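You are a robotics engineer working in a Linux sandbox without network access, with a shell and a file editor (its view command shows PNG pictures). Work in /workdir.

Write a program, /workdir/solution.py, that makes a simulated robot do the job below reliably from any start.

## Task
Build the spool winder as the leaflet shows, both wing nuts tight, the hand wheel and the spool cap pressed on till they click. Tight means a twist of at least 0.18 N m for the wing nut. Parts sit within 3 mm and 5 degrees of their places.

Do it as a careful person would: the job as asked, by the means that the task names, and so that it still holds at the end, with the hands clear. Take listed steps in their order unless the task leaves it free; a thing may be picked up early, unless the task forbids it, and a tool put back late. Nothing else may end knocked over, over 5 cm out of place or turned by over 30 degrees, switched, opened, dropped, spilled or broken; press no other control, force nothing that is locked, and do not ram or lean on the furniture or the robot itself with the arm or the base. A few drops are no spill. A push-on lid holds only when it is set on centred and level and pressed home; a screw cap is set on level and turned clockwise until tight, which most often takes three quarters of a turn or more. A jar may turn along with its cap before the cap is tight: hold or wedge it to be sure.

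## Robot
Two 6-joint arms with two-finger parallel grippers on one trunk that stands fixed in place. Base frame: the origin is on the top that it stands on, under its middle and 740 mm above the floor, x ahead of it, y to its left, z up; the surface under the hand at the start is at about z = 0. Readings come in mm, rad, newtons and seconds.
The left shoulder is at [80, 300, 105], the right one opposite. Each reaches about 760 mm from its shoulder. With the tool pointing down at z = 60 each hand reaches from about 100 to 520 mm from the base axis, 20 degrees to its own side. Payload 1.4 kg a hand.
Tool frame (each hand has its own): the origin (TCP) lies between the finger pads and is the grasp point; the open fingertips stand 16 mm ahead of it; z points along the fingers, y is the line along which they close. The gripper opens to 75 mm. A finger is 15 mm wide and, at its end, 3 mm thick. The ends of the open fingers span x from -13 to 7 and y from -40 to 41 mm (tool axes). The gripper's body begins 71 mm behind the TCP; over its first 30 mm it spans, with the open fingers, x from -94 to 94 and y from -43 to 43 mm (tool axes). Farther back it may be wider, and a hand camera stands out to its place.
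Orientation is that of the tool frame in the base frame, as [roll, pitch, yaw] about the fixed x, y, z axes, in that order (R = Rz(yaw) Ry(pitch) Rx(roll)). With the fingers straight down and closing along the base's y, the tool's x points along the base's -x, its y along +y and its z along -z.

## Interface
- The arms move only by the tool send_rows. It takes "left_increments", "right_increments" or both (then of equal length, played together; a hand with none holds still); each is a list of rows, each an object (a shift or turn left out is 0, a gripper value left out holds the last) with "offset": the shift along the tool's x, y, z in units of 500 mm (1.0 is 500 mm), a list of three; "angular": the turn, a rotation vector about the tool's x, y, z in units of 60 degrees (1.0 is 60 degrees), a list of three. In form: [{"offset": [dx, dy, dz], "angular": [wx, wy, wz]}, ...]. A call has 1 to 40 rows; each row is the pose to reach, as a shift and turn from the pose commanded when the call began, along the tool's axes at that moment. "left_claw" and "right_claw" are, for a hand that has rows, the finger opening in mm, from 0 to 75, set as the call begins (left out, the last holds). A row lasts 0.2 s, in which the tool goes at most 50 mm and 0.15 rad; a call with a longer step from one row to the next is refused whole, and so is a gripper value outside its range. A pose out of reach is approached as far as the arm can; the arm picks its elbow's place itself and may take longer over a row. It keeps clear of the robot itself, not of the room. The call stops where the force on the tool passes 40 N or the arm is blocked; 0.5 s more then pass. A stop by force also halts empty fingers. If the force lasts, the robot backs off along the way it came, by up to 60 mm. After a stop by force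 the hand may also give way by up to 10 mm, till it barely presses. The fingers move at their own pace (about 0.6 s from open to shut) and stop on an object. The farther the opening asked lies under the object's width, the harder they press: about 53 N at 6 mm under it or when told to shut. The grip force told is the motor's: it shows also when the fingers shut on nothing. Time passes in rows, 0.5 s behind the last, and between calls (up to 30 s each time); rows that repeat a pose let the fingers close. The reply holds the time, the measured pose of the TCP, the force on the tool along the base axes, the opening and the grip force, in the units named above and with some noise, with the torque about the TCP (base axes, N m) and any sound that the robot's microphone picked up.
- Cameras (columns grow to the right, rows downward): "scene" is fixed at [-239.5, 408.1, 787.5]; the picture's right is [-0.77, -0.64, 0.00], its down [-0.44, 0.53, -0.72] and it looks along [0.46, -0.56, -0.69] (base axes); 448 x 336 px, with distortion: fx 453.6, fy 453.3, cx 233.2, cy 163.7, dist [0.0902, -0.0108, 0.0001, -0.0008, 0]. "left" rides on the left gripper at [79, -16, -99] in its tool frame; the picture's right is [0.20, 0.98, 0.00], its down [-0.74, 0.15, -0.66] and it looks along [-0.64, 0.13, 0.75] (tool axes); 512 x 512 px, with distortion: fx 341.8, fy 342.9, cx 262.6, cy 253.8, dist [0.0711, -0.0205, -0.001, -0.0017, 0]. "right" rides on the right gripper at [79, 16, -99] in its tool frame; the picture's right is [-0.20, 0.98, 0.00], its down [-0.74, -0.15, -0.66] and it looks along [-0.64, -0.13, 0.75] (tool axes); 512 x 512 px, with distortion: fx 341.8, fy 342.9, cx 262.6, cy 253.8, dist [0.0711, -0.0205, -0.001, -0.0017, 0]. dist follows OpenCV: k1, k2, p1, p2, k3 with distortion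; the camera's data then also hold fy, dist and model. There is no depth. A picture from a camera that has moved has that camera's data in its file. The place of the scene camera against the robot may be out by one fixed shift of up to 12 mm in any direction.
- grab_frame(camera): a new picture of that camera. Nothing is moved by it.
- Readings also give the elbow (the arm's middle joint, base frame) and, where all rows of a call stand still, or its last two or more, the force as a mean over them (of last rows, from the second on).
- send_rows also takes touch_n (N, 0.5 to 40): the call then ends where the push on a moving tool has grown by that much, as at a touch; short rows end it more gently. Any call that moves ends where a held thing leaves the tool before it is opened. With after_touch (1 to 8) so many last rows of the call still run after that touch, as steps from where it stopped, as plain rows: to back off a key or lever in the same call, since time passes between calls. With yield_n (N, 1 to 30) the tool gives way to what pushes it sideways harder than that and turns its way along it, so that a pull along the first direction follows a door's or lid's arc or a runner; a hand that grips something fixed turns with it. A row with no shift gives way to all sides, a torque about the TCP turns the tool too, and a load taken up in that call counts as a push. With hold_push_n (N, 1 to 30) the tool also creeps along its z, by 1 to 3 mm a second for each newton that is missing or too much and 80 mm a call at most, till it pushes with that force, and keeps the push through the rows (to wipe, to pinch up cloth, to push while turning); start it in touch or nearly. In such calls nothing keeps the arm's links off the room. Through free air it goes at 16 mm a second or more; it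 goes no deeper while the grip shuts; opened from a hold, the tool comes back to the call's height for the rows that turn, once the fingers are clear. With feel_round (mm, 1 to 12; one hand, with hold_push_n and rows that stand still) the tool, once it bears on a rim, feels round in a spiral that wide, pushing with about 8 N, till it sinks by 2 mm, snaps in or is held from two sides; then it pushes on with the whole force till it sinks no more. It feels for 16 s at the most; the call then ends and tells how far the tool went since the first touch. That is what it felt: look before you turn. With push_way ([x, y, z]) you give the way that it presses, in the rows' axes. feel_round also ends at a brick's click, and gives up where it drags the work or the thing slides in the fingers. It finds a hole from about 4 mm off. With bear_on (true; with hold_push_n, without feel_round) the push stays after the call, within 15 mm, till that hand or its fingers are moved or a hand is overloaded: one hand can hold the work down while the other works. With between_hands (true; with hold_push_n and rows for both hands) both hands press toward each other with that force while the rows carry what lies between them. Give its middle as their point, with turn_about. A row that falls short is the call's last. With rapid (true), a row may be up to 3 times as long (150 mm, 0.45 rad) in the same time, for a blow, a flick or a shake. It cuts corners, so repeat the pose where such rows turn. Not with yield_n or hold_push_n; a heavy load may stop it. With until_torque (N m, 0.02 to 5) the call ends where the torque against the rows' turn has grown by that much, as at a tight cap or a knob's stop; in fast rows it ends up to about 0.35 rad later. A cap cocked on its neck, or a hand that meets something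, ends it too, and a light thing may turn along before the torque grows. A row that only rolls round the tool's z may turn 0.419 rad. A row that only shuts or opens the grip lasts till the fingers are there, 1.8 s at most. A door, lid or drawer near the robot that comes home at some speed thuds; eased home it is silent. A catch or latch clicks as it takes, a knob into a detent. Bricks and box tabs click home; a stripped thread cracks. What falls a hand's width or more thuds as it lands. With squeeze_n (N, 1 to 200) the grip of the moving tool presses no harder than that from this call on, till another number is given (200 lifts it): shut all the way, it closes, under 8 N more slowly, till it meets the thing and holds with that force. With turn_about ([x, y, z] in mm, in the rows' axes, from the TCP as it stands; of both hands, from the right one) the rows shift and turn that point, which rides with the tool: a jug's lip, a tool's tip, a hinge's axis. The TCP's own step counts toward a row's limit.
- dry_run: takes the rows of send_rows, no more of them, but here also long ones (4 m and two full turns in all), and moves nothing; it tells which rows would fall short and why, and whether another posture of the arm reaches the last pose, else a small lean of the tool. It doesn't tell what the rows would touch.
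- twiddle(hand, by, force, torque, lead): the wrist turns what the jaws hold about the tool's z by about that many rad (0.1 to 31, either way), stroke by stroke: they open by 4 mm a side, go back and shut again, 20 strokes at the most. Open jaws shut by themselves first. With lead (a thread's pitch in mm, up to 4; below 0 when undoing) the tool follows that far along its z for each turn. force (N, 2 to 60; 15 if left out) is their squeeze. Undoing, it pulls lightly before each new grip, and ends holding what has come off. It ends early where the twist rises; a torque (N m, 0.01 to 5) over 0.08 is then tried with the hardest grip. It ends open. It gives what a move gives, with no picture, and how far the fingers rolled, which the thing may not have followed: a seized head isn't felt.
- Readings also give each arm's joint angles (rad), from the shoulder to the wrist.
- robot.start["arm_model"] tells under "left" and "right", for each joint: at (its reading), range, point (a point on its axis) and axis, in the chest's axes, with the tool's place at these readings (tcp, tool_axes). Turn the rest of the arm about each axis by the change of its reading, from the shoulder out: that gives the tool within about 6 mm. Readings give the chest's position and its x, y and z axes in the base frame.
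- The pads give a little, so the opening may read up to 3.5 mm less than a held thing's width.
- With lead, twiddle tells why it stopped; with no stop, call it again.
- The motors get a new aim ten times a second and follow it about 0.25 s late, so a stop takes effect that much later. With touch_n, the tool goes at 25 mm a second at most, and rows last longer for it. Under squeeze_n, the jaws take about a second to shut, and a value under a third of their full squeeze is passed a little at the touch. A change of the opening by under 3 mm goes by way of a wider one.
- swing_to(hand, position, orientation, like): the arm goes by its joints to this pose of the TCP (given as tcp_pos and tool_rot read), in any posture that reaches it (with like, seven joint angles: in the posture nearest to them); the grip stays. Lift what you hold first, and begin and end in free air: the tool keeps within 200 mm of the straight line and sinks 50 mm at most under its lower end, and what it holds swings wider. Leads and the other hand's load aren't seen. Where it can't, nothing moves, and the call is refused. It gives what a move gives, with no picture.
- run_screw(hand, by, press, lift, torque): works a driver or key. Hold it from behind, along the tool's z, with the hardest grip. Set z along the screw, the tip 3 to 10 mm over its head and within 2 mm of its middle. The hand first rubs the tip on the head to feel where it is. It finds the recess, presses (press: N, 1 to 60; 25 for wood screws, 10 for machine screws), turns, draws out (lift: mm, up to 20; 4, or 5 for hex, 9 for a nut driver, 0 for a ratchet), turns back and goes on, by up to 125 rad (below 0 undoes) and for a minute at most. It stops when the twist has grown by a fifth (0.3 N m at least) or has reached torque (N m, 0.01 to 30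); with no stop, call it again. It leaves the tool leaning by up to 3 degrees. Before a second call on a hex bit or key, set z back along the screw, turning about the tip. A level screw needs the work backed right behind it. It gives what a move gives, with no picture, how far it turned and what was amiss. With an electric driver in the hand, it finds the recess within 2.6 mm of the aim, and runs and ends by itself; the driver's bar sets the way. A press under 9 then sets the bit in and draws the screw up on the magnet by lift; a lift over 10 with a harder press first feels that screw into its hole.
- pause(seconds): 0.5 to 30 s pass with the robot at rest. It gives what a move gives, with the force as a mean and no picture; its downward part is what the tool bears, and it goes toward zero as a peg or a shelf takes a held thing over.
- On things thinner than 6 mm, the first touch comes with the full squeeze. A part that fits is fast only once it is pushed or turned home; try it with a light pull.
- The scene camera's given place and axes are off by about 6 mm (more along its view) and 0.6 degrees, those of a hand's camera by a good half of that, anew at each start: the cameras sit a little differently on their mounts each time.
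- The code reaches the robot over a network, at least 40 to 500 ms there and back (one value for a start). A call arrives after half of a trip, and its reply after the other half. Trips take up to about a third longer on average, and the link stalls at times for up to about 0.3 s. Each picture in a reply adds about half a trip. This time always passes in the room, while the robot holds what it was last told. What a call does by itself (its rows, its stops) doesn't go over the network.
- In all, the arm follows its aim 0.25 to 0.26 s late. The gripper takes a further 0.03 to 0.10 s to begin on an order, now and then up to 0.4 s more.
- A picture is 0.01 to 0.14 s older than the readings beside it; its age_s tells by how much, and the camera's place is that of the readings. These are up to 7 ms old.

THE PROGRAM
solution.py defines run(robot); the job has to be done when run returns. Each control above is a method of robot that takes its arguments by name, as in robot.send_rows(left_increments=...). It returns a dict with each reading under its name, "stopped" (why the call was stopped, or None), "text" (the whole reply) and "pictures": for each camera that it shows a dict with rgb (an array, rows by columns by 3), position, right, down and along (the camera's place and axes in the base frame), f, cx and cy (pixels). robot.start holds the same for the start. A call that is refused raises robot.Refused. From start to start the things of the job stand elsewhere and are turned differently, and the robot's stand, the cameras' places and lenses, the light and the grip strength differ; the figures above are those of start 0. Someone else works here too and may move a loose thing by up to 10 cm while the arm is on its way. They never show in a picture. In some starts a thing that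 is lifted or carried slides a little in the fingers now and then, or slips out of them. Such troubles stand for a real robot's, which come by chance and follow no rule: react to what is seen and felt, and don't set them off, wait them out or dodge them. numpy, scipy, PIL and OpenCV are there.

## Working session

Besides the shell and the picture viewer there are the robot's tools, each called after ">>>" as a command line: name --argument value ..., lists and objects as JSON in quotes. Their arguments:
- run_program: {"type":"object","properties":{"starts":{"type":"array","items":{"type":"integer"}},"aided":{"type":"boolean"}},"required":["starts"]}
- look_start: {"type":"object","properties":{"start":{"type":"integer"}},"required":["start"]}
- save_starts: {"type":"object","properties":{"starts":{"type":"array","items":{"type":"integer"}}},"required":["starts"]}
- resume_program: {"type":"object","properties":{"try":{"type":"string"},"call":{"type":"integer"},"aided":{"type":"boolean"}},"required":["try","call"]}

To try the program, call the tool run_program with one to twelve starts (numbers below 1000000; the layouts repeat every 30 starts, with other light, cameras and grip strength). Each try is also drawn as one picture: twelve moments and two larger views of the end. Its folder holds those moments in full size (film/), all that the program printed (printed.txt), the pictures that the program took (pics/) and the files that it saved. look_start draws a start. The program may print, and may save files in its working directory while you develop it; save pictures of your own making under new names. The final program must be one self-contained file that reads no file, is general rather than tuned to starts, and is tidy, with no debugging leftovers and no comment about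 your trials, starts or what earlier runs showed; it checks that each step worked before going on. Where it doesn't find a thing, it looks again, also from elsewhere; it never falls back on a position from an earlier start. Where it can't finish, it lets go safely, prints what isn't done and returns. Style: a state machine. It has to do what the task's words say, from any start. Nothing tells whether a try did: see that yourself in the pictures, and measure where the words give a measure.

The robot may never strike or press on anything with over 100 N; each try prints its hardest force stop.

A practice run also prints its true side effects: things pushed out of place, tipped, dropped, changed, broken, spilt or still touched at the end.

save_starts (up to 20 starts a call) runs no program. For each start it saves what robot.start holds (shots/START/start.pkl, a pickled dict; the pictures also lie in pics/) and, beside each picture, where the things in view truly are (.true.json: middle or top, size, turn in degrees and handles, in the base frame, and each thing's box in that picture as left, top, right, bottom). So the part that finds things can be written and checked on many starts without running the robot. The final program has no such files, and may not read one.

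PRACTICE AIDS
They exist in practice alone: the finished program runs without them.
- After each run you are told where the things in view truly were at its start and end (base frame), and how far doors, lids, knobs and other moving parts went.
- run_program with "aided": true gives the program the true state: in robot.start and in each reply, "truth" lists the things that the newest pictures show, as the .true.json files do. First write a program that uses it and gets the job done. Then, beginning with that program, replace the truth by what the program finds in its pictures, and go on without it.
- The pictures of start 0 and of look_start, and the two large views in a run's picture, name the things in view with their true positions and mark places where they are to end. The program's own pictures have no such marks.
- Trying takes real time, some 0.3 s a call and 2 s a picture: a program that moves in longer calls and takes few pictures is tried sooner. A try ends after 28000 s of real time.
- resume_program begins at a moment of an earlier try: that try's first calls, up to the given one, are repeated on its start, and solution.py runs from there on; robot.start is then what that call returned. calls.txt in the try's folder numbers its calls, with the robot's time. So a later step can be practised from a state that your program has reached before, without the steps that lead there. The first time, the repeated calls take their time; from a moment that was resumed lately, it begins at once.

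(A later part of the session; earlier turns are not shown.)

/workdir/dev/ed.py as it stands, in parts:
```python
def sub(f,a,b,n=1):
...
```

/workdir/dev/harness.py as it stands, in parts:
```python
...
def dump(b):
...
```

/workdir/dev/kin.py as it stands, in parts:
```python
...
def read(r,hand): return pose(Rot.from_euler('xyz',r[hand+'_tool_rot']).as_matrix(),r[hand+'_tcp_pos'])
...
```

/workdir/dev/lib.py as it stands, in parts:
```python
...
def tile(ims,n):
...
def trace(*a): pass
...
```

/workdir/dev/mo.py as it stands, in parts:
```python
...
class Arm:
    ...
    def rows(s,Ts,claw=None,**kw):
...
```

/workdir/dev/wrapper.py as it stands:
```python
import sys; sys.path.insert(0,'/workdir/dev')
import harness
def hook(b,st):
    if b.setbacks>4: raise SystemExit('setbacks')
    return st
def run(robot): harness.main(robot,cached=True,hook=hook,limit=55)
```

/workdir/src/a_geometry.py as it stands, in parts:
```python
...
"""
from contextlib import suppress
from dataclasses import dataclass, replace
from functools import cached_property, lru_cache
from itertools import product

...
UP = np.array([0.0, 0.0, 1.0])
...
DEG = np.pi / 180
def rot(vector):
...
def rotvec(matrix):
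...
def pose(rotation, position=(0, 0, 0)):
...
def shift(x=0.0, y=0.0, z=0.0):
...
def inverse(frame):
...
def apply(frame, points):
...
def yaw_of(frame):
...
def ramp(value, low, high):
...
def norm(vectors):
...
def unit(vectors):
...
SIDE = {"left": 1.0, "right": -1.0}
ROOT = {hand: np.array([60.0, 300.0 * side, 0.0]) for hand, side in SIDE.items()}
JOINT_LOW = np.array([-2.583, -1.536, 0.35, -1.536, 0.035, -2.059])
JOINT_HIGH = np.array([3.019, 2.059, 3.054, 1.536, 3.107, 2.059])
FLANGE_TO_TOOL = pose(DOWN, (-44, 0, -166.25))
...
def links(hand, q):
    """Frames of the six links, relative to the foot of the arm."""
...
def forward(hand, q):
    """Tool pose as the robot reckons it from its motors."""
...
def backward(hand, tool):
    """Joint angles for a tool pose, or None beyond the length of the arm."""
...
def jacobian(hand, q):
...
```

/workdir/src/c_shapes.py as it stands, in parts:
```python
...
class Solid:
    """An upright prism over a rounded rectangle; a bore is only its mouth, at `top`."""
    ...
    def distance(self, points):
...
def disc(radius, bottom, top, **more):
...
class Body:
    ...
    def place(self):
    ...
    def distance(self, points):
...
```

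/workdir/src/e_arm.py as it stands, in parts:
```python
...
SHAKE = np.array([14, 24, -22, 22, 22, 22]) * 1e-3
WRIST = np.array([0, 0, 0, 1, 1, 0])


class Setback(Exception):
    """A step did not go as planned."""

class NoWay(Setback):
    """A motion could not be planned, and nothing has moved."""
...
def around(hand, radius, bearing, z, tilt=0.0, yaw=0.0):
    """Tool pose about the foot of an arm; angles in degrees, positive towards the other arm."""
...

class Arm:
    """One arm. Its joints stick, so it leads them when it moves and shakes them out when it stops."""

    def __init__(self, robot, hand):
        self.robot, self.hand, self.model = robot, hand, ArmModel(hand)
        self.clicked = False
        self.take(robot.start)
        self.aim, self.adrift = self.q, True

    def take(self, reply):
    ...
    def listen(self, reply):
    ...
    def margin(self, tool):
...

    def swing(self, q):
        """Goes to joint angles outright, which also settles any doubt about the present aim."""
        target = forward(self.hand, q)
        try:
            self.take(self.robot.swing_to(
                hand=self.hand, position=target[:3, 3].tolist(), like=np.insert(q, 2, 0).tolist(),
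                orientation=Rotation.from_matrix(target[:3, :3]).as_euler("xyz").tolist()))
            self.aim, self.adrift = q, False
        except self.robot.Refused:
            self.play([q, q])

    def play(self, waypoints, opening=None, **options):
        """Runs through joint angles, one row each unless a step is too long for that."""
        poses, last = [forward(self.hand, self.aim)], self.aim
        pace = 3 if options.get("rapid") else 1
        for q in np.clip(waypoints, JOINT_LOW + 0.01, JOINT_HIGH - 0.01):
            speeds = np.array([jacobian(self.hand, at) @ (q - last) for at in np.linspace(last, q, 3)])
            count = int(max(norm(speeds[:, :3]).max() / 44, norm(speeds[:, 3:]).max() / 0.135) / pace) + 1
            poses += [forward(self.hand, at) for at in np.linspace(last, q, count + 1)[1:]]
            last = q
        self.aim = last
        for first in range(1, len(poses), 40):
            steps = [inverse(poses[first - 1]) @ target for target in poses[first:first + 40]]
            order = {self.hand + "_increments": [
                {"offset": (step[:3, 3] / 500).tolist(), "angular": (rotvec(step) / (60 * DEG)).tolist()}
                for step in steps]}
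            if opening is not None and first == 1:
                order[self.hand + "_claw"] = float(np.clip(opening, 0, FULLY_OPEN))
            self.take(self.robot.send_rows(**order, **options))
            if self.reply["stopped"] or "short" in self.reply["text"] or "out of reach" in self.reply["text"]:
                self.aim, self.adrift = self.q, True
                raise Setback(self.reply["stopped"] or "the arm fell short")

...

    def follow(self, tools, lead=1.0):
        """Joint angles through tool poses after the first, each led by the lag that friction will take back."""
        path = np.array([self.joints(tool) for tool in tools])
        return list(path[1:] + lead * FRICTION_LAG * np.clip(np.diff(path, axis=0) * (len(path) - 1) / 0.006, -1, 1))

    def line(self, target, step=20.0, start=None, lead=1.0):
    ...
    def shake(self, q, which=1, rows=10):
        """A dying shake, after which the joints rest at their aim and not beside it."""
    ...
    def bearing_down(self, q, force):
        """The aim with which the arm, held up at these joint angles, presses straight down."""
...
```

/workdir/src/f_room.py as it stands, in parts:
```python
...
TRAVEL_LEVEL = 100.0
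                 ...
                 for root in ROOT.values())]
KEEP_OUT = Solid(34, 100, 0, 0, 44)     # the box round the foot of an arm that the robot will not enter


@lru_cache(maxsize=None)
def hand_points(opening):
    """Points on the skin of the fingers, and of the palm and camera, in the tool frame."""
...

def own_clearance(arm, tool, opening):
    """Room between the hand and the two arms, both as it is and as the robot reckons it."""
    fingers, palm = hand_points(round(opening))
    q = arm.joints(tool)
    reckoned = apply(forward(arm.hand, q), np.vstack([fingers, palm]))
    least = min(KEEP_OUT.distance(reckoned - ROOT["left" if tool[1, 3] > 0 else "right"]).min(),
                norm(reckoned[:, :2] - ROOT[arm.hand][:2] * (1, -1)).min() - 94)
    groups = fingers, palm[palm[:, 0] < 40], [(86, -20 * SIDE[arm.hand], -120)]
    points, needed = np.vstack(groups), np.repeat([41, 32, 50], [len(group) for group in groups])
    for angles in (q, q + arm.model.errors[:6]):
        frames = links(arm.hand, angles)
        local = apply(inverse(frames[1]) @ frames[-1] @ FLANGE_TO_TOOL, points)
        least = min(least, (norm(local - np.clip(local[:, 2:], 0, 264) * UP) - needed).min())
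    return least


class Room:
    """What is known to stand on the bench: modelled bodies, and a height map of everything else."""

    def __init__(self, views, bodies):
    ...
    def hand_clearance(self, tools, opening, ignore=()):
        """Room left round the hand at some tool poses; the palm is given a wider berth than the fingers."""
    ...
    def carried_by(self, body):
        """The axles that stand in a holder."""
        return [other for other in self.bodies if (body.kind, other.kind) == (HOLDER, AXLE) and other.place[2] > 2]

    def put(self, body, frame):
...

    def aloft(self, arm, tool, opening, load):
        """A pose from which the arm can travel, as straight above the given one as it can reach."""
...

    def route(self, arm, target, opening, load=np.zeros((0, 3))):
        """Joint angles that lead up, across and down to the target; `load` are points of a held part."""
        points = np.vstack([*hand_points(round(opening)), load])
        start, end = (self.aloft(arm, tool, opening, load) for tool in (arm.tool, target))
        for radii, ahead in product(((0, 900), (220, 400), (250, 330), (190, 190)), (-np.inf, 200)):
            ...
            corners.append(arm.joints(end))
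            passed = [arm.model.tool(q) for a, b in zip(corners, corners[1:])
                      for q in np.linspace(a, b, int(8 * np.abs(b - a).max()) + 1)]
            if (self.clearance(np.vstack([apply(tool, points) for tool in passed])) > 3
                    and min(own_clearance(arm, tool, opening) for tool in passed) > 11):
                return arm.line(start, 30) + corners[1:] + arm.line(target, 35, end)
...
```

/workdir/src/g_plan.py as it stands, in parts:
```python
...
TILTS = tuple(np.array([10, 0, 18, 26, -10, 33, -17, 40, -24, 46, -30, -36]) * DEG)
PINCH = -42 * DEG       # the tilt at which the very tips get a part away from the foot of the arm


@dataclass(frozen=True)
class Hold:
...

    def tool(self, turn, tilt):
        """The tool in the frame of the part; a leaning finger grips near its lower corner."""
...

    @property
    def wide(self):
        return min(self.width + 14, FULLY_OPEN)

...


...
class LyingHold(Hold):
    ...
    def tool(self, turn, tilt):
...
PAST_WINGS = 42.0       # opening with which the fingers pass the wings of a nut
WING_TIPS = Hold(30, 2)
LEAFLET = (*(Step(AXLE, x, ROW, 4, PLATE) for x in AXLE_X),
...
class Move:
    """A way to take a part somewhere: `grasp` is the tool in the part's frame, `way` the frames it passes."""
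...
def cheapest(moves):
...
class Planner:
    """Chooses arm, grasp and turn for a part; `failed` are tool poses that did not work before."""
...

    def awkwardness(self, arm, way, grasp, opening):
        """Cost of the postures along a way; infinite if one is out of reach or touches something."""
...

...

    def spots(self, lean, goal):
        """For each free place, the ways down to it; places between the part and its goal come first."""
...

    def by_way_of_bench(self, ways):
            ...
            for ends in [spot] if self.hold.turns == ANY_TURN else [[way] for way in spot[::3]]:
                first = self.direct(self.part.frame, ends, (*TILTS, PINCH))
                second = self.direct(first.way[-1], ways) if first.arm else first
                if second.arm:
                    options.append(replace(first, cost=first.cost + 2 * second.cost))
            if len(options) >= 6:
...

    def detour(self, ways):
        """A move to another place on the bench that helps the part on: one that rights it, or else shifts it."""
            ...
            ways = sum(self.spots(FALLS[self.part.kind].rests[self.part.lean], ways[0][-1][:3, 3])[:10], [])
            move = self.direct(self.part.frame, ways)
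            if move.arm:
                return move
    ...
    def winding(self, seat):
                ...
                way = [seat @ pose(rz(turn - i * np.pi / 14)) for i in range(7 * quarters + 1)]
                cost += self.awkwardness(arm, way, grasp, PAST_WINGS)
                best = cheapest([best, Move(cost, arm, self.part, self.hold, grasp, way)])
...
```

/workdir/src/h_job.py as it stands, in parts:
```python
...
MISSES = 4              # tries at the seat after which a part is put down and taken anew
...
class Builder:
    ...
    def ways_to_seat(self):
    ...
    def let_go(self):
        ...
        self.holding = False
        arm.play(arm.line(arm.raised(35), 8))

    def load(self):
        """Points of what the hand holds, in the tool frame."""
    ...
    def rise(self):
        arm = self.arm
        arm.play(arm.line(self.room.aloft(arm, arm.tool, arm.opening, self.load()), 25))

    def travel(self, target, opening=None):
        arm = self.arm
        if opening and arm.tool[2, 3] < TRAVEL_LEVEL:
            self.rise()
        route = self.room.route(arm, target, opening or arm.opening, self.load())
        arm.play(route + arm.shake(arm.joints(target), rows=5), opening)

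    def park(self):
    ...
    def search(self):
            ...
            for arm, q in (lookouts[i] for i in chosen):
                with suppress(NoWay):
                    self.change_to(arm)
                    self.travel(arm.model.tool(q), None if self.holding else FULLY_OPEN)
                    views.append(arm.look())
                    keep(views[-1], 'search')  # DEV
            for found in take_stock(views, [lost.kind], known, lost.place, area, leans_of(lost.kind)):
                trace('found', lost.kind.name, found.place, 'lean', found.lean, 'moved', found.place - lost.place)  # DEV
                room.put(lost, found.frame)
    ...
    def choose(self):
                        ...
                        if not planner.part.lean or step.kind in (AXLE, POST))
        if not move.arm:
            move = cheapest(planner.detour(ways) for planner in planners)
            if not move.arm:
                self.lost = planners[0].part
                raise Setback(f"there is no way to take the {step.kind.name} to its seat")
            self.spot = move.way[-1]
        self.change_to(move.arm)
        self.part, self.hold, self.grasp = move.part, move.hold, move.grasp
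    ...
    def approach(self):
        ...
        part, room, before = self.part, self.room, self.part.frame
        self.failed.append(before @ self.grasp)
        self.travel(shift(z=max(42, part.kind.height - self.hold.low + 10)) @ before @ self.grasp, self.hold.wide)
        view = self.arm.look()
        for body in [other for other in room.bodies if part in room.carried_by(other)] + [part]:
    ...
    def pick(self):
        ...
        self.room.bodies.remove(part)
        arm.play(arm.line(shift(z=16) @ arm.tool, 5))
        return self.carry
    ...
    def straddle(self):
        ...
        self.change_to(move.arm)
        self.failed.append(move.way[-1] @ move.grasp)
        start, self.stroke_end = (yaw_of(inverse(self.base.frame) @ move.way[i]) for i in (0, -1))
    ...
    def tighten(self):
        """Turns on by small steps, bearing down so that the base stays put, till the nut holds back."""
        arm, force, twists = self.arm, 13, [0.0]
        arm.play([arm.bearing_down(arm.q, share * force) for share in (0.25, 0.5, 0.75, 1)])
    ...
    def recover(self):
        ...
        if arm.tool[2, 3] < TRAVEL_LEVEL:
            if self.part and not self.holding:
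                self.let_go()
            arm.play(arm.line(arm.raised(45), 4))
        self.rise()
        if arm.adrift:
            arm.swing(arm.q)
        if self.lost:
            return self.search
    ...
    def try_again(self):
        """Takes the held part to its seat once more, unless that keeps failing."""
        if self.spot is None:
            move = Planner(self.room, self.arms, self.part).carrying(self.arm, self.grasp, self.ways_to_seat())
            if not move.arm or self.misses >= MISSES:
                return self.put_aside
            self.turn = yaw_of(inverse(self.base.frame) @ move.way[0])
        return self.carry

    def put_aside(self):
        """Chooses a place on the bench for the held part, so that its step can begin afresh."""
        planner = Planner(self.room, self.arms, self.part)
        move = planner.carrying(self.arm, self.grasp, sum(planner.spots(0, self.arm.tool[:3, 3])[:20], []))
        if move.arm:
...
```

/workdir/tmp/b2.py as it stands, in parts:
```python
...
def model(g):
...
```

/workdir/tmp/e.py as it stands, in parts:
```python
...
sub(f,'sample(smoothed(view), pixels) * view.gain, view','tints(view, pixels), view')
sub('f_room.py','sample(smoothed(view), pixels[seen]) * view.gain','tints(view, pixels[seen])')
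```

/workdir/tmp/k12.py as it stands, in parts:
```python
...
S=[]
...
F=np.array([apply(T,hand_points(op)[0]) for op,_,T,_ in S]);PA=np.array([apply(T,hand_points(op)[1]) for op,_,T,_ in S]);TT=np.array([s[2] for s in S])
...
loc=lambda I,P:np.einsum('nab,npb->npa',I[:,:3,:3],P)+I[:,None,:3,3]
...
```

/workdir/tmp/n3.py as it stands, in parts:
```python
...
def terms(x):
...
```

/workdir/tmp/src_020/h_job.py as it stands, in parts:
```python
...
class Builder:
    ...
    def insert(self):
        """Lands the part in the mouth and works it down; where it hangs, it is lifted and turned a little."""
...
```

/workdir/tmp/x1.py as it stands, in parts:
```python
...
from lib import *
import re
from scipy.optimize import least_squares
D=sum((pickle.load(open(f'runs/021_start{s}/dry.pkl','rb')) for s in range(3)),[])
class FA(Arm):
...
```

```bash
cd /workdir; cp -r src tmp/src_024; cat > tmp/e1.py <<'EOF'
import sys; sys.path.insert(0,'dev')
from ed import sub
sub('a_geometry.py','from contextlib import suppress\n','import re\nfrom contextlib import suppress\n')
sub('a_geometry.py','from itertools import product','from itertools import islice, product')
# ---- arm
s=open('src/f_room.py').read()
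a=s.index('KEEP_OUT =');b=s.index('class Room:')
hp=s[s.index('@lru_cache(maxsize=None)\ndef hand_points'):s.index('def own_clearance')]
open('src/f_room.py','w').write(s[:a]+'\n\n'+s[b:])
sub('e_arm.py','''WRIST = np.array([0, 0, 0, 1, 1, 0])
''','''WRIST = np.array([0, 0, 0, 1, 1, 0])
FOOT_BOX = Solid(35, 103, 0, 0, 65)
# How far the robot keeps the fingers, palm and camera of a hand from the foot box, the mast and the upper arm.
BERTH = np.array([(0, 50, 56), (-4, 50, 41), (15, 64, 68)])
''')
sub('e_arm.py','class Arm:\n',hp+'class Arm:\n')
sub('e_arm.py','''    def swing(self, q):''','''    def own_clearance(self, q, opening):
        """About how much nearer to its own body the robot would let the hand come."""
        fingers, palm = hand_points(round(opening))
        groups = fingers, palm[palm[:, 0] < 40], [(88, -20 * SIDE[self.hand], -118)]
        points, berth = np.vstack(groups), np.repeat(BERTH, [len(group) for group in groups], 0)

        def from_upper_arm(angles):
            frames = links(self.hand, angles)
            local = apply(inverse(frames[1]) @ frames[-1] @ FLANGE_TO_TOOL, points) + (10, 0, 0)
            return norm(local - np.clip(local[:, 2:], 0, 264) * UP)

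        places = apply(forward(self.hand, q), points)
        gaps = np.c_[FOOT_BOX.distance(places - ROOT["left" if places[0, 1] > 0 else "right"]), norm(places[:, :2]),
                     np.minimum(from_upper_arm(q), from_upper_arm(q + self.model.errors[:6]) + 10)]
        return min((gaps - berth).min(), norm(places[:, :2] - ROOT[self.hand][:2] * (1, -1)).min() - 104)

    def swing(self, q):''')
s=open('src/e_arm.py').read()
a=s.index('    def play(self');b=s.index('    def follow(self')
open('src/e_arm.py','w').write(s[:a]+'''    def rows(self, path):
        steps = inverse(forward(self.hand, self.aim)) @ [forward(self.hand, q) for q in path]
        return {self.hand + "_increments": [
            {"offset": (step[:3, 3] / 500).tolist(), "angular": (rotvec(step) / (60 * DEG)).tolist()}
            for step in steps]}

    def permitted(self, path):
        """The path without the small swerves round its end that would take the hand too near the robot."""
        if min(self.own_clearance(q, self.opening) for q in path) < 25:
            short = re.findall(r"short: row ([\\d, ]+)", self.listen(self.robot.dry_run(**self.rows(path)))["text"])
            for row in map(int, re.findall(r"\\d+", " ".join(short))):
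                if row == len(path) or np.abs(path[row - 1] - path[-1]).max() > 0.06:
                    raise NoWay("the hand would meet the robot's own body")
                path[row - 1] = path[-1]
            if short: trace('  permitted', short, len(path))  # DEV
        return path

    def play(self, waypoints, **options):
        """Runs through joint angles, one row each unless a step is too long for that."""
        path = [self.aim]
        for q in np.clip(waypoints, JOINT_LOW + 0.01, JOINT_HIGH - 0.01):
            speeds = np.array([jacobian(self.hand, at) @ (q - path[-1]) for at in np.linspace(path[-1], q, 3)])
            count = int(max(norm(speeds[:, :3]).max() / 44, norm(speeds[:, 3:]).max() / 0.135)) + 1
            path.extend(np.linspace(path[-1], q, count + 1)[1:])
        for piece in np.array_split(path[1:], (len(path) + 38) // 40):
            self.take(self.robot.send_rows(**self.rows(self.permitted(piece)), **options))
            if self.reply["stopped"] or "out of reach" in self.reply["text"]:
                self.aim, self.adrift = self.q, True
                raise Setback(self.reply["stopped"] or "the arm fell short")
            self.aim = piece[-1]
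            self.adrift |= self.own_clearance(self.aim, self.opening) < 6

    def set_fingers(self, opening):
        self.play([self.aim] * 2, **{self.hand + "_claw": float(np.clip(opening, 0, FULLY_OPEN))})

    def lift(self, height, step):
        """Raises the tool straight up, by the height or by as much of it as it can."""
        for z in np.linspace(height, 0, 5, endpoint=False):
            if self.margin(shift(z=z) @ self.tool) > 0.04:
                with suppress(NoWay):
                    return self.play(self.line(shift(z=z) @ self.tool, step))

'''+s[b:])
# ---- room
s=open('src/f_room.py').read()
a=s.index('    def aloft(self');b=s.index('    def route(self')
open('src/f_room.py','w').write(s[:a]+'''    def lofts(self, arm, tool, opening, load):
        """Poses above the given one from which the arm can travel, the most straight above it first."""
        points = np.vstack([*hand_points(round(opening)), load])
        out, own = (tool[:3, 3] - ROOT[arm.hand]) * (1, 1, 0), arm.own_clearance(arm.joints(tool), opening)
        ways = sorted(product((0, 15, 30, 60, 100, 150), (0, 5, 10, 15, 22, 30, 40, -20, -40), (0, 40, 80)),
                      key=lambda way: way[0] + 0.7 * abs(way[1]) + way[2])
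        for pull, lean, ahead in ways:
            axes = rot(lean * DEG * np.cross(unit(out), UP)) @ tool[:3, :3]
            raised = pose(axes, tool[:3, 3] + pull * np.sign(300 - norm(out)) * unit(out) + (ahead, 0, 0))
            raised[2, 3] = max(TRAVEL_LEVEL - (points @ axes[2]).min(), tool[2, 3])
            if arm.margin(raised) > 0.08 and self.clearance(apply(raised, points)) > 6:
                with suppress(NoWay):
                    passed = [arm.own_clearance(q, opening) for q in arm.line(raised, 25, tool, lead=0)]
                    if passed[-1] > 12 and min(passed) > min(own - 2, 10):
                        yield raised
        raise NoWay("there is no room to raise the hand")

'''+s[b:])
sub('f_room.py','start, end = (self.aloft(arm, tool, opening, load) for','start, end = (next(self.lofts(arm, tool, opening, load)) for')
sub('f_room.py','''            passed = [arm.model.tool(q) for a, b in zip(corners, corners[1:])
                      for q in np.linspace(a, b, int(8 * np.abs(b - a).max()) + 1)]
            if (self.clearance(np.vstack([apply(tool, points) for tool in passed])) > 3
                    and min(own_clearance(arm, tool, opening) for tool in passed) > 11):''','''            passed = [q for a, b in zip(corners, corners[1:])
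                      for q in np.linspace(a, b, int(8 * np.abs(b - a).max()) + 1)]
            if (self.clearance(np.vstack([apply(arm.model.tool(q), points) for q in passed])) > 3
                    and min(arm.own_clearance(q, opening) for q in passed) > 10):''')
# ---- planner
sub('g_plan.py','''PINCH = -42 * DEG       # the tilt at which the very tips get a part away from the foot of the arm
''','''PINCH = -42 * DEG       # the tilt at which the very tips get a part away from the foot of the arm
STEEP = 20 * DEG        # beyond this tilt the camera cannot tell well enough how a part sits in the fingers
DETOUR = 6.0            # cost of putting a part down on the way to its seat
''')
sub('g_plan.py','''    @property
    def wide(self):''','''    def above(self, kind, tool):
        """The shift from the grasp to where the hand first looks; a hand that leans back comes in aslant."""
        return max(42, kind.height - self.low + 10) * (UP if tool[2, 0] < 0.2 else tool[:3, 2] / tool[2, 2])

    @property
    def wide(self):''')
s=open('src/g_plan.py').read()
a=s.index('    def awkwardness(self');b=s.index('    def spots(self')
open('src/g_plan.py','w').write(s[:a]+'''    def awkwardness(self, arm, way, grasp, opening, force=0):
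        tools = [frame @ grasp for frame in way]
        key = arm.hand, opening, len(way), (tools[-1].round(3) + 0.0).tobytes()
        if key not in self.known:
            self.known[key] = self.posture_cost(arm, tools, opening, force)
        return self.known[key]

    def posture_cost(self, arm, tools, opening, force):
        """Cost of the postures along a way; infinite if one is out of reach or touches something."""
        if any(arm.margin(tool) < 0.08 for tool in tools[::-1]):
            return np.inf
        joints = [arm.joints(tool) for tool in tools]
        own = min(arm.own_clearance(arm.bearing_down(q, push), opening) for q, push in product(joints, {0, force}))
        clearance = self.room.hand_clearance(tools, opening, (self.part,)) if own > -10 else 0
        if clearance < 0.5:
            return np.inf
        return ((joints[0][5] + joints[-1][5]) ** 2 / 8 + 4 * ramp(min(map(arm.margin, tools)), 0.35, 0.08)
                + 5 * ramp(clearance, 6, 0) / clearance + 100 * ramp(own, 18, -10) ** 3
                + 30 * sum(ramp(np.linalg.norm((tools[0] - bad)[:3, :3]), 0.6, 0) for bad in self.failed
                           if norm((tools[0] - bad)[:3, 3]) < 20))

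    def carrying(self, arm, grasp, ways):
        """The best of some ways for a part that is held with this grasp."""
        return cheapest(Move(self.awkwardness(arm, way, grasp, self.hold.loose), arm, self.part, self.hold, grasp, way)
                        for way in ways)

    def direct(self, start, ways, to_seat=True):
        """The best move that takes the part from a frame along one of the ways."""
        best = Move()
        for tilt, arm, turn in product(TILTS if to_seat else (*TILTS, PINCH), self.arms, self.hold.turns):
            grasp, cost = self.hold.tool(turn, tilt), ((tilt - TILTS[0]) / (22 * DEG)) ** 2
            if to_seat:
                cost = 2.5 * cost + 12 * (abs(grasp[2, 0]) > np.sin(STEEP))
            if cost < best.cost:
                above = self.hold.above(self.part.kind, start @ grasp)
                way = [shift(*share * above) @ start for share in (1, 0.6, 0.3, 0)]
                cost += 0.5 * self.awkwardness(arm, way, grasp, self.hold.wide)
            if cost < best.cost:
                move = self.carrying(arm, grasp, ways)
                best = cheapest([best, replace(move, cost=move.cost + cost)])
        return best

'''+s[b:])
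sub('g_plan.py','ends, (*TILTS, PINCH))','ends, to_seat=False)')
sub('g_plan.py','cost=first.cost + 2 * second.cost))','cost=first.cost + DETOUR + second.cost))')
sub('g_plan.py','''            move = self.direct(self.part.frame, ways)
''','''            move = self.direct(self.part.frame, ways, to_seat=False)
''')
sub('g_plan.py','self.awkwardness(arm, way, grasp, PAST_WINGS)','self.awkwardness(arm, way, grasp, PAST_WINGS, HOLD_DOWN)')
sub('g_plan.py','''WING_TIPS =''','''HOLD_DOWN = 13.0        # force on a nut that keeps the base from turning with it
WING_TIPS =''')
# ---- job
sub('h_job.py','arm.play(arm.line(arm.raised(35), 8))','arm.lift(35, 8)')
sub('h_job.py','''        arm.play(arm.line(self.room.aloft(arm, arm.tool, arm.opening, self.load()), 25))

    def travel(self, target, opening=None):
        arm = self.arm
        if opening and arm.tool[2, 3] < TRAVEL_LEVEL:
            self.rise()
        route = self.room.route(arm, target, opening or arm.opening, self.load())
        arm.play(route + arm.shake(arm.joints(target), rows=5), opening)
''','''        for tool in islice(self.room.lofts(arm, arm.tool, arm.opening, self.load()), 0, None, 4):
            with suppress(NoWay):
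                arm.play(arm.line(tool, 25))
                break
        if arm.adrift:
            arm.swing(arm.q)

    def travel(self, target, opening=None):
        """Goes up, across and down; a target that cannot be got to is noted for the planner."""
        arm = self.arm
        if opening or arm.adrift:
            self.rise()
        if opening:
            arm.set_fingers(opening)
        try:
            arm.play(self.room.route(arm, target, arm.opening, self.load()) + arm.shake(arm.joints(target), rows=5))
        except NoWay:
            self.failed.append(target)
            raise
''')
sub('h_job.py','''        if not move.arm:
            move = cheapest(planner.detour(ways) for planner in planners)
            if not move.arm:
                self.lost = planners[0].part
                raise Setback(f"there is no way to take the {step.kind.name} to its seat")
            self.spot = move.way[-1]
''','''        detour = cheapest(planner.detour(ways) for planner in planners if move.cost > DETOUR + 1)
        if detour.cost < move.cost:
            move, self.spot = detour, detour.way[-1]
        if not move.arm:
            self.lost = planners[0].part
            raise Setback(f"there is no way to take the {step.kind.name} to its seat")
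''')
sub('h_job.py','''        self.failed.append(before @ self.grasp)
        self.travel(shift(z=max(42, part.kind.height - self.hold.low + 10)) @ before @ self.grasp, self.hold.wide)
''','''        above = shift(*self.hold.above(part.kind, before @ self.grasp)) @ before @ self.grasp
        self.travel(above, self.hold.wide)
        self.failed.append(above)
''')
sub('h_job.py','arm.play(arm.line(shift(z=16) @ arm.tool, 5))','arm.lift(16, 5)')
sub('h_job.py','self.failed.append(move.way[-1] @ move.grasp)','self.failed.append(move.way[0] @ move.grasp)')
sub('h_job.py','arm, force, twists = self.arm, 13, [0.0]','arm, force, twists = self.arm, HOLD_DOWN, [0.0]')
sub('h_job.py','''            if self.part and not self.holding:
                self.let_go()
            arm.play(arm.line(arm.raised(45), 4))
        self.rise()
        if arm.adrift:
            arm.swing(arm.q)
''','''            with suppress(NoWay):
                arm.play([arm.q])
            if self.part and not self.holding:
                self.let_go()
            arm.lift(45, 4)
        self.rise()
''')
sub('h_job.py','''        if self.spot is None:
            move = Planner(self.room, self.arms, self.part).carrying(self.arm, self.grasp, self.ways_to_seat())
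            if not move.arm or self.misses >= MISSES:
                return self.put_aside
            self.turn = yaw_of(inverse(self.base.frame) @ move.way[0])
        return self.carry
''','''        planner = Planner(self.room, self.arms, self.part, self.failed)
        move = planner.carrying(self.arm, self.grasp, self.ways_to_seat())
        if self.spot is not None or not move.arm or self.misses >= MISSES:
            return self.put_aside
        self.turn = yaw_of(inverse(self.base.frame) @ move.way[0])
        return self.carry
''')
sub('h_job.py','''        planner = Planner(self.room, self.arms, self.part)
''','''        planner = Planner(self.room, self.arms, self.part, self.failed)
''')
sub('f_room.py','''        return [other for other in self.bodies if (body.kind, other.kind) == (HOLDER, AXLE) and other.place[2] > 2]''','''        return [other for other in self.bodies
                if (body.kind, other.kind) == (HOLDER, AXLE) and other.place[2] > 2 and not other.lean]''')
EOF
python3 tmp/e1.py; cat tmp/k6.py | head -30; (python3 tmp/i1.py 0 1 2 3 4 5 12 13 14 16 18 19 > tmp/o1.txt 2>&1 &  python3 tmp/i1.py 6 7 8 9 10 11 20 21 22 23 26 28 > tmp/o2.txt 2>&1; wait); cat tmp/o1.txt tmp/o2.txt
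```

```text
import sys; sys.path.insert(0,'tmp')
from k2 import *
import lib
S=(0,1,2,3,4,5,6,7,8,9,10,11,12,13,14,16,18,19,20,21,22,23,26,28)
if not os.path.exists('tmp/MM.pkl'): pickle.dump([load(s)[1] for s in S],open('tmp/MM.pkl','wb'))
MM=pickle.load(open('tmp/MM.pkl','rb'))
def setup2(st,i):
    room=pickle.load(open(f'tmp/R{st}.pkl','rb'))
    for x in room.bodies: x.kind=harness.fixkind(x.kind)
    base=next(b for b in room.bodies if b.kind is BASE)
    if st==20: room.bodies.append(Body(PILLAR,upright(154,314)));room.account_for(room.bodies[-1])
    for s in LEAFLET[:i]:
        room.bodies.remove(max((b for b in room.bodies if b.kind is s.kind),key=lambda b:min(norm(b.place-R) for R in ROOT.values())));base.kind=joined(base.kind,s.kind,s.frame(0))
    s=LEAFLET[i];return room,base,s,next(b for b in room.bodies if b.kind is s.kind)
if __name__=='__main__':
  for st,i in [(4,16),(6,16),(10,16),(20,16),(20,9),(28,9),(23,17),(22,6),(0,15),(22,15),(26,13),(9,3),(11,17),(21,18)][int(sys.argv[1])::2]:
    room,base,s,p=setup2(st,i);h=HOLDS[s.kind];R=[];hand='left' if p.place[1]>0 else 'right'
    for M in MM:
        a=FA(hand,M[hand]);C=[(t,w,terms(room,a,[f@h.tool(w,t) for f in lowered_to(p.frame)[::2]],h.wide,p)) for t in TILTS for w in ANY_TURN]
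        C=[(t,w,c+(0,0,0,0,0,4,0,0,5)) for t,w,c in C if c is not None]
        R.append(max(C,key=lambda c:c[-1].min()) if C else (0,0,np.array([-99.])))
    R.sort(key=lambda c:c[-1].min());print(st,s.kind.name,p.place[:2].round(),np.array([c[-1].min() for c in R]).round()[[0,1,2,4,6,12,23]],'worst',round(R[0][0]/DEG),round(R[0][1]/DEG),R[0][2].round(),flush=True)
0 14s  idl:l18/4.1 pil:l40/18.8 nut:Fl26/7.2[450.   0.]>r18/0.4Wr10/2.9
1 15s 
2 17s  nut:Fl10/6.4[350. -50.]>r10/0.2Wr10/2.9
3 17s  nut:Fl46/9.8[ 200. -150.]>r10/0.1Wr10/2.9
4 16s  nut:r26/13.4Wr10/2.9 cap:r40/18.9
5 18s  pil:l26/14.5
12 19s  pos:r-10/4.1
13 18s  nut:r18/0.7Wr18/15.5 cap:r40/17.5
14 15s 
16 17s  nut:r-10/9.6Wr10/2.9
18 19s 
19 31s  nut:Fl10/48.6[200. 100.]>r40/42.2[there is no clear way across the bench]WNONE
6 17s  cap:Fr-42/41.8[ 200. -450.]>r10/0.4
7 28s  gea:r10/4.4 bri:r-17/10.0 nut:Fl10/35.8[200.   0.]>r-0/29.4Wr-0/53.8
8 15s  nut:l33/16.9Wr10/4.7
9 19s  axl:r-10/5.8 gea:l33/14.7 pil:r40/17.9 bri:r-0/7.5 nut:r33/14.7Wr10/2.9
10 15s  cap:r-17/16.0
11 18s  pos:r-10/7.4
20 19s  pil:MISSING nut:r46/19.8Wr10/3.7 cap:r-17/21.1
21 16s 
22 17s  idl:r-10/4.8 spo:r40/16.7
23 18s  nut:r26/14.1Wr10/2.9 pos:r-10/5.2
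26 18s  col:r33/15.2
28 15s  pil:l-24/26.3 nut:l33/34.9Wr10/4.7 col:r26/14.0
```

```bash
cd /workdir; cat > tmp/n4.py <<'EOF'
import sys; sys.path.insert(0,'tmp')
from n3 import *
x=np.array([34.77,102.68,65.53,-4.47,15.2,55.75,40.23,68.2,88.09,19.65,-118.71,-10.38,-11.24,-11.82,5.54,81.49,60.68,-16.19])
t=terms(x);m=np.flatnonzero((t[:,:6].min(1)>16)&(norm(TT[:,:2,3])<220))
print(len(m));pickle.dump([S[i] for i in m],open('tmp/mast.pkl','wb'))
cam=loc(TT,np.tile([[[88,20,-118]]],(len(S),1,1)))
R=[]
for i in m:
    o=[]
    for P in (F[i],PB[i],cam[i]):
        j=norm(P[:,:2]).argmin();o.append(np.r_[norm(P[j,:2]),P[j]])
    R.append(o)
R=np.array(R);w=(R[:,:,0]-(0,0,14)).argmin(1)
for k in range(3):
    X=R[w==k,k];print('group',k,len(X))
    for lo,hi in ((0,40),(40,70),(70,90),(90,110),(110,130),(130,160),(160,200),(200,400)):
        Y=X[(X[:,3]>=lo)&(X[:,3]<hi)]
        if len(Y): print('  z',lo,hi,len(Y),np.percentile(Y[:,0],[0,25,50,75,100]).round())
EOF
python3 tmp/n4.py
```

```text
3355
253
group 0 65
  z 0 40 13 [39. 50. 51. 51. 55.]
  z 40 70 5 [36. 41. 46. 49. 53.]
  z 70 90 11 [31. 34. 39. 40. 52.]
  z 90 110 12 [27. 29. 30. 32. 35.]
  z 110 130 7 [ 8. 28. 31. 32. 33.]
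  z 130 160 10 [ 2.  4.  5.  9. 30.]
  z 160 200 7 [ 1.  3.  7. 11. 18.]
group 1 130
  z 0 40 1 [52. 52. 52. 52. 52.]
  z 40 70 3 [28. 38. 47. 48. 48.]
  z 70 90 7 [24. 27. 31. 33. 44.]
  z 90 110 31 [10. 19. 25. 31. 39.]
  z 110 130 23 [ 7. 17. 23. 28. 44.]
  z 130 160 26 [ 4. 17. 27. 32. 39.]
  z 160 200 17 [ 2.  7. 10. 22. 59.]
  z 200 400 22 [ 3.  7. 16. 24. 51.]
group 2 58
  z 40 70 1 [50. 50. 50. 50. 50.]
  z 70 90 4 [40. 43. 45. 46. 46.]
  z 90 110 2 [40. 41. 42. 44. 45.]
  z 110 130 2 [30. 31. 32. 33. 33.]
  z 130 160 23 [16. 21. 28. 39. 53.]
  z 160 200 26 [ 2. 18. 34. 45. 58.]
```

```bash
cd /workdir; ls runs/024_start7/film; cat > tmp/n5.py <<'EOF'
import sys; sys.path.insert(0,'tmp')
from n2 import *
S=pickle.load(open('tmp/mast.pkl','rb'))
for op,par,T,d in S:
    q=backward('right',T);F,P=hand_points(op);P=apply(T,P[P[:,0]<40]);F=apply(T,F);C=apply(T,[88,20,-118]);fr=shift(*ROOT['right'])@links('right',q)
    j=norm(P[:,:2]).argmin();k=norm(F[:,:2]).argmin()
    if norm(P[j,:2])>38 and (norm(F[k,:2])>56 or F[k,2]>80 and norm(F[k,:2])>42) and norm(C[:2])>60: print(op,np.round(par[:4]),T[:3,3].round(),'palm',P[j].round(),'fing',F[k].round(),'cam',C.round(),'wrist',fr[3,:3,3].round(),q,terms('right',q,op)[:6].round())
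EOF
python3 tmp/n5.py; python3 -c "
import cv2,glob
f=sorted(glob.glob('runs/024_start7/film/*'))
im=cv2.imread(f[6]);print(im.shape);cv2.imwrite('tmp/a.png',im)"
```

```text
00_0s.png
01_55s.png
02_94s.png
03_152s.png
04_213s.png
05_333s.png
06_461s.png
07_684s.png
08_804s.png
09_994s.png
10_1164s.png
11_1431s.png
26 [ 68. -33.  48.  15.] [141. -82.  28.] palm [44. 19. 63.] fing [ 59. -11.  39.] cam [ 128. -100.  175.] wrist [ 89.  68. 210.] [ 1.49  0.51  1.82  1.32  1.85 -0.46] [103. 116.  94. 145. 141.  79.]
26 [ 73. -39.  24.   2.] [ 111. -117.   14.] palm [51. 13. 34.] fing [ 56. -23.  14.] cam [  91. -114.  162.] wrist [ 99.  66. 175.] [ 1.47  0.59  1.87  1.36  1.71 -0.18] [ 64. 104.  80. 135. 131.  52.]
8 [-68.  33. -60.  95.] [ 27. -90. 108.] palm [ 14. -48. 195.] fing [ 23. -55. 188.] cam [-109. -119.  159.] wrist [ -25. -106.  346.] [ 1.98 -0.23  2.11  1.3   2.15  1.64] [ 79.  93. 140. 117. 121. 177.]
8 [-62.  -7.  78.  68.] [  65. -125.   84.] palm [-18. -44. 313.] fing [ -1. -61. 136.] cam [ 126. -170.  211.] wrist [  5. -96. 318.] [ 1.83 -0.22  2.21  1.22  1.66 -0.92] [ 55.  86. 130.  85.  86.  86.]
8 [-47. -33.  75.  18.] [ 144. -162.   31.] palm [-16. -38. 189.] fing [ 69. -89.  41.] cam [ 145. -184.  178.] wrist [ 25. -83. 216.] [ 1.73 -0.    2.46  1.03  2.04 -0.89] [21. 23. 97. 65. 67. 69.]
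8 [-55. -29.  99. 130.] [  66. -104.  144.] palm [  3. -59. 190.] fing [ -6. -68. 174.] cam [  85. -125.  290.] wrist [-63. -83. 339.] [ 2.09 -0.08  2.01  1.49  2.   -0.97] [ 79. 100. 209. 106. 110. 114.]
22 [-40. -40.  34.  25.] [ 138. -110.   37.] palm [ 29.  25. 113.] fing [ 60. -36.  35.] cam [ 117. -111.  184.] wrist [ 83.  62. 196.] [ 1.51  0.52  1.87  1.39  1.88 -0.39] [ 77.  97. 103. 125. 121.  61.]
72 [ 36.  42. -61.   9.] [121.  92.  21.] palm [ 39.  17. 252.] fing [89. 43. 62.] cam [-22.  64.  49.] wrist [ 47.  47. 245.] [1.61 0.38 1.86 0.65 2.27 1.18] [212. 219. 250. 247. 190. 291.]
72 [-38. -25.  95.  78.] [ 130. -107.   92.] palm [ -8. -50. 209.] fing [ 39. -33. 116.] cam [ 158. -130.  236.] wrist [ 18. -88. 298.] [ 1.76 -0.18  2.26  1.19  1.99 -1.26] [ 42.  62. 155.  71. 108. 137.]
72 [21. 37. 87. 12.] [79. 24. 25.] palm [ 37. -11. 138.] fing [ 46.  -5. 121.] cam [211. -28.  67.] wrist [142.  11. 258.] [ 1.31  0.27  1.95  0.94  0.93 -1.6 ] [148. 173. 191. 187. 174. 235.]
30 [-37.  38.  92.   9.] [ 63. -42.  21.] palm [ 38.  -8. 135.] fing [ 47.   6. 118.] cam [201. -81.  60.] wrist [133. -43. 253.] [ 1.29  0.09  2.2   0.96  0.91 -1.75] [106. 111. 143. 148. 152. 188.]
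30 [ 24. -32.  95.   8.] [155.  73.  21.] palm [ -4.  43. 120.] fing [52. 37. 32.] cam [165.  52. 168.] wrist [ 30.  92. 212.] [ 1.65  0.59  1.68  0.98  2.12 -1.37] [230. 236. 245. 237. 214. 210.]
(400, 640, 3)
```

View /workdir/tmp/a.png

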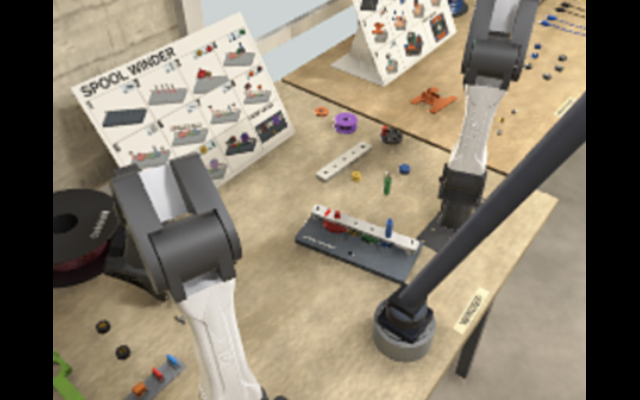

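```bash
cd /workdir; cat > tmp/n6.py <<'EOF'
import sys; sys.path.insert(0,'tmp')
from n2 import *
from scipy.optimize import least_squares
S=pickle.load(open('tmp/mast.pkl','rb'))
Q=[backward('right',s[2]) for s in S]
F=np.array([apply(T,hand_points(op)[0]) for op,_,T,_ in S]);P=np.array([apply(T,hand_points(op)[1][hand_points(op)[1][:,0]<40]) for op,_,T,_ in S]);C=np.array([apply(s[2],[[88,20,-118]]) for s in S])
W=np.array([shift(*ROOT['right'])@links('right',q)[3] for q in Q])
def tm(x):
    r1,h1,r2,h2,r3,mx,pm,cm,wx,wz,wm=x
    ms=lambda P:np.min([disc(r1,0,h1).distance(P),disc(r2,0,h2).distance(P),disc(r3,0,700,x=mx).distance(P)],0).min(1)
    return np.c_[ms(F),ms(P)-pm,ms(C)-cm,ms((W@(wx,0,wz,1))[:,None,:3])-wm]
x0=np.array([52,45,35,120,20,-10,-4,15,50,-74,30.])
r=least_squares(lambda x:np.r_[tm(x).min(1),0.05*(x-x0)],x0,loss='soft_l1',f_scale=2);print(r.x)
t=tm(r.x);w=t.argmin(1);e=t.min(1)
for k in range(4):
    if (w==k).any(): print(k,(w==k).sum(),np.percentile(e[w==k],[0,2,10,50,90,98,100]))
for i in np.argsort(-np.abs(e))[:10]: print(S[i][0],np.round(S[i][1]),S[i][2][:3,3].round(),t[i].round())
t=tm([55,38,39,110,28,-10,-4,15,*r.x[-3:]]);w=t.argmin(1);e=t.min(1)
for k in range(4):
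    if (w==k).any(): print(k,(w==k).sum(),np.percentile(e[w==k],[0,2,10,50,90,98,100]))
EOF
python3 tmp/n6.py
```

```text
[  51.95   56.36   31.61  101.62   17.07  -19.37   -2.95   16.19   86.92 -132.49    6.79]
0 157 [-14.19  -6.89  -2.79  -0.06   2.6    8.01  12.99]
1 47 [-13.57 -10.31  -5.72  -0.27   8.22  15.85  43.88]
2 34 [-16.22 -15.91  -7.38   0.11   4.93   9.31   9.61]
3 15 [-6.45 -6.13 -5.    0.43 10.19 21.4  25.14]
8 [-55. -29.  99. 130.   0.] [  66. -104.  144.] [ 49.  44. 130.  55.]
8 [-68.  33. -60.  95.   0.] [ 27. -90. 108.] [35. 43. 93. 25.]
30 [ 17.  27. -52. 119.   0.] [122.  37. 133.] [ 70.  73. -16. 145.]
30 [ 18.  29. -54. 117.   0.] [128.  41. 131.] [ 73.  79. -16. 145.]
72 [-59.  11. -31. 127.   0.] [ 27. -51. 143.] [-14.  11.  94.  43.]
8 [ 21.  32. -30.  16.   0.] [83. 28. 29.] [  3. -14.   9.  69.]
8 [-44.  -2.  72.  59.   0.] [ 80. -77.  75.] [ 18.  13. 129.  33.]
22 [-4.  9. 81. 13.  0.] [113.  -9.  29.] [ 13.  15. 148.  81.]
22 [-24. -41.  93. 105.   0.] [166. -77. 118.] [ 44.  12. 147.  12.]
30 [-46.   9.  46.   8.   0.] [ 80. -84.  24.] [ 16.  11. 154.  40.]
0 135 [-24.67 -21.95 -12.2   -3.76   1.21   3.78   9.44]
1 62 [-20.47 -20.13 -17.58  -6.89   2.18   3.52  34.23]
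2 45 [-34.85 -33.98 -19.45 -10.79  -3.07   3.47   5.11]
3 11 [-22.73 -22.68 -22.47  -9.73   5.13  18.43  21.76]
```

```bash
cd /workdir; cat > solution.py <<'EOF'
import sys; sys.path.insert(0,'/workdir/dev')
from lib import *
def rows(T0,P): return [{"offset":(s[:3,3]/500).tolist(),"angular":(rotvec(s)/(60*DEG)).tolist()} for s in (inverse(T0)@p for p in P)]
def run(robot):
    st=int(os.getcwd().split('start')[-1]);op={1:14,3:42}[st];rng=np.random.default_rng(st)
    a=Arm(robot,'right');a.swing(backward('right',around('right',230,45,130)));a.set_fingers(op);T0=forward('right',a.aim);out=[];t0=time.time()
    while time.time()-t0<200:
        r,z,tilt,yaw=rng.uniform(130,330),rng.choice([rng.uniform(2,60),rng.uniform(2,130)]),rng.uniform(-30,35),rng.uniform(-120,120)
        P=[around('right',r,b,z,tilt,yaw)@shift(z=-16) for b in np.linspace(50,120,39)]
        P=[p for p in P if a.margin(p)>0.02]
        if len(P)<5 or a.own_clearance(a.joints(P[0]),op)<8: continue
        P=[forward('right',(a.aim+backward('right',P[0]))/2)]+P
        try: t=robot.dry_run(right_increments=rows(T0,P));out.append((op,(r,tilt,yaw,z,0),P,t['text']))
        except robot.Refused as e: pass
    pickle.dump(out,open('dry.pkl','wb'));print(len(out))
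EOF
```

```text
(no output)
```

>>> run_program --starts '[1,3]' --aided true

```text
start 1: the program ran to its end; ended at 27 s after 379 calls; force stops 0; side effects: none; picture: runs/026_start1/film.png
truly, at the start (base frame, mm): winder base middle [302.0, -26.0, 23.0], turned -90.0 degrees; crank gear middle [310.0, 288.0, 18.0], turned 152.0 degrees; small idler gear middle [431.0, 132.0, 8.0], turned 40.0 degrees; large idler gear middle [284.0, 152.0, 8.0], turned -83.0 degrees; spindle gear middle [78.0, 148.0, 33.0], turned -100.0 degrees; winder pillar middle [198.0, 11.0, 8.0], turned 8.0 degrees; winder bridge middle [449.0, -28.0, 4.0], turned -81.0 degrees; spool collar middle [408.0, -226.0, 4.0], turned -8.0 degrees; empty sample spool middle [354.0, -314.0, 13.0], turned -73.0 degrees; guide post middle [341.0, -186.0, 32.0], turned 97.0 degrees; wing nut middle [410.0, 305.0, 8.0], turned 49.0 degrees; wing nut middle [152.0, 62.0, 8.0], turned 6.0 degrees; hand wheel middle [463.0, -294.0, 21.0], turned 85.0 degrees; spool cap middle [181.0, -286.0, 7.0], turned -156.0 degrees; fluted nut middle [400.0, 390.0, 6.0], turned -90.0 degrees; fluted nut middle [335.0, 400.0, 6.0], turned -90.0 degrees
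truly, at the end (base frame, mm): winder base middle [302.0, -26.0, 23.0], turned -90.0 degrees; steel axle middle [275.0, -175.0, 21.0], turned -88.0 degrees; steel axle middle [276.0, -207.0, 21.0], turned -88.0 degrees; steel axle middle [277.0, -239.0, 21.0], turned -88.0 degrees; crank gear middle [310.0, 288.0, 18.0], turned 152.0 degrees; small idler gear middle [431.0, 132.0, 8.0], turned 40.0 degrees; large idler gear middle [284.0, 152.0, 8.0], turned -83.0 degrees; spindle gear middle [78.0, 148.0, 33.0], turned -100.0 degrees; winder pillar middle [198.0, 11.0, 8.0], turned 8.0 degrees; winder pillar middle [208.0, 96.0, 8.0], turned -120.0 degrees; winder bridge middle [449.0, -28.0, 4.0], turned -81.0 degrees; spool collar middle [408.0, -226.0, 4.0], turned -8.0 degrees; empty sample spool middle [354.0, -314.0, 13.0], turned -73.0 degrees; guide post middle [341.0, -186.0, 32.0], turned 97.0 degrees; guide roller middle [150.0, -222.0, 7.0], turned 125.0 degrees; wing nut middle [410.0, 305.0, 8.0], turned 49.0 degrees
377

start 3: the program ran to its end; ended at 30 s after 334 calls; force stops 0; side effects: none; picture: runs/026_start3/film.png
truly, at the start (base frame, mm): winder base middle [315.0, -222.0, 23.0], turned -88.0 degrees; steel axle middle [247.0, -476.0, 21.0], turned -86.0 degrees; steel axle middle [250.0, -508.0, 21.0], turned -86.0 degrees; crank gear middle [325.0, 21.0, 18.0], turned 29.0 degrees; small idler gear middle [211.0, -228.0, 8.0], turned 95.0 degrees; large idler gear middle [415.0, -22.0, 8.0], turned 78.0 degrees; spindle gear middle [101.0, 106.0, 33.0], turned 55.0 degrees; winder pillar middle [163.0, -193.0, 8.0], turned 112.0 degrees; winder pillar middle [144.0, -46.0, 8.0], turned -170.0 degrees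; winder bridge middle [431.0, -210.0, 4.0], turned -89.0 degrees; spool collar middle [503.0, -520.0, 4.0], turned -141.0 degrees; empty sample spool middle [206.0, -320.0, 13.0], turned -95.0 degrees; guide roller middle [318.0, -431.0, 7.0], turned -177.0 degrees; wing nut middle [83.0, -7.0, 8.0], turned 15.0 degrees; wing nut middle [347.0, 127.0, 8.0], turned 180.0 degrees; hand wheel middle [152.0, -418.0, 21.0], turned -41.0 degrees
truly, at the end (base frame, mm): winder base middle [315.0, -222.0, 23.0], turned -88.0 degrees; crank gear middle [325.0, 21.0, 18.0], turned 29.0 degrees; small idler gear middle [211.0, -228.0, 8.0], turned 95.0 degrees; large idler gear middle [415.0, -22.0, 8.0], turned 78.0 degrees; spindle gear middle [101.0, 106.0, 33.0], turned 55.0 degrees; winder pillar middle [163.0, -193.0, 8.0], turned 112.0 degrees; winder pillar middle [144.0, -46.0, 8.0], turned -170.0 degrees; winder bridge middle [431.0, -210.0, 4.0], turned -89.0 degrees; empty sample spool middle [206.0, -320.0, 13.0], turned -95.0 degrees; guide roller middle [318.0, -431.0, 7.0], turned -177.0 degrees; wing nut middle [83.0, -7.0, 8.0], turned 15.0 degrees; wing nut middle [347.0, 127.0, 8.0], turned 180.0 degrees; hand wheel middle [152.0, -418.0, 21.0], turned -41.0 degrees; spool cap middle [376.0, -425.0, 7.0], turned 120.0 degrees; fan bracket middle [395.0, 285.0, 7.0], turned -2.0 degrees; fluted nut middle [400.0, 190.0, 6.0], turned -90.0 degrees
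332
```

```bash
cd /workdir; cp dev/wrapper.py solution.py; sed -i "s/02\[135\]/02[1356]/" tmp/k12.py; python3 tmp/n4.py | head -3; cat > tmp/n7.py <<'EOF'
exec(open('tmp/n6.py').read().split('x0=')[0])
t=tm([52,56,32,102,17,-19,-3,16,0,0,-99]).min(1)
for i in sorted(np.flatnonzero(t>16),key=lambda i:W[i,1,3]): print(S[i][0],np.round(S[i][1][:4]),S[i][2][:3,3].round(),'wr',W[i,:3,3].round(),'j5',apply(W[i],(0,0,-74)).round(),'pitch',round((Q[i][1:4].sum()-np.pi)/DEG),Q[i][[0,4,5]],round(t[i]))
EOF
python3 tmp/n7.py | awk 'NR%2==0' | head -60
```

```text
3355
253
group 0 65
8 [-62.  -7.  78.  68.] [  65. -125.   84.] wr [  5. -96. 318.] j5 [   7. -101.  244.] pitch 4 [ 1.83  1.66 -0.92] 30
8 [-55. -29.  99. 130.] [  66. -104.  144.] wr [-63. -83. 339.] j5 [ -53. -101.  268.] pitch 16 [ 2.09  2.   -0.97] 44
60 [ 57. -30. 108.   2.] [ 165. -123.   16.] wr [ 47. -78. 211.] j5 [ 48. -91. 138.] pitch 10 [ 1.63  2.06 -1.2 ] 18
```

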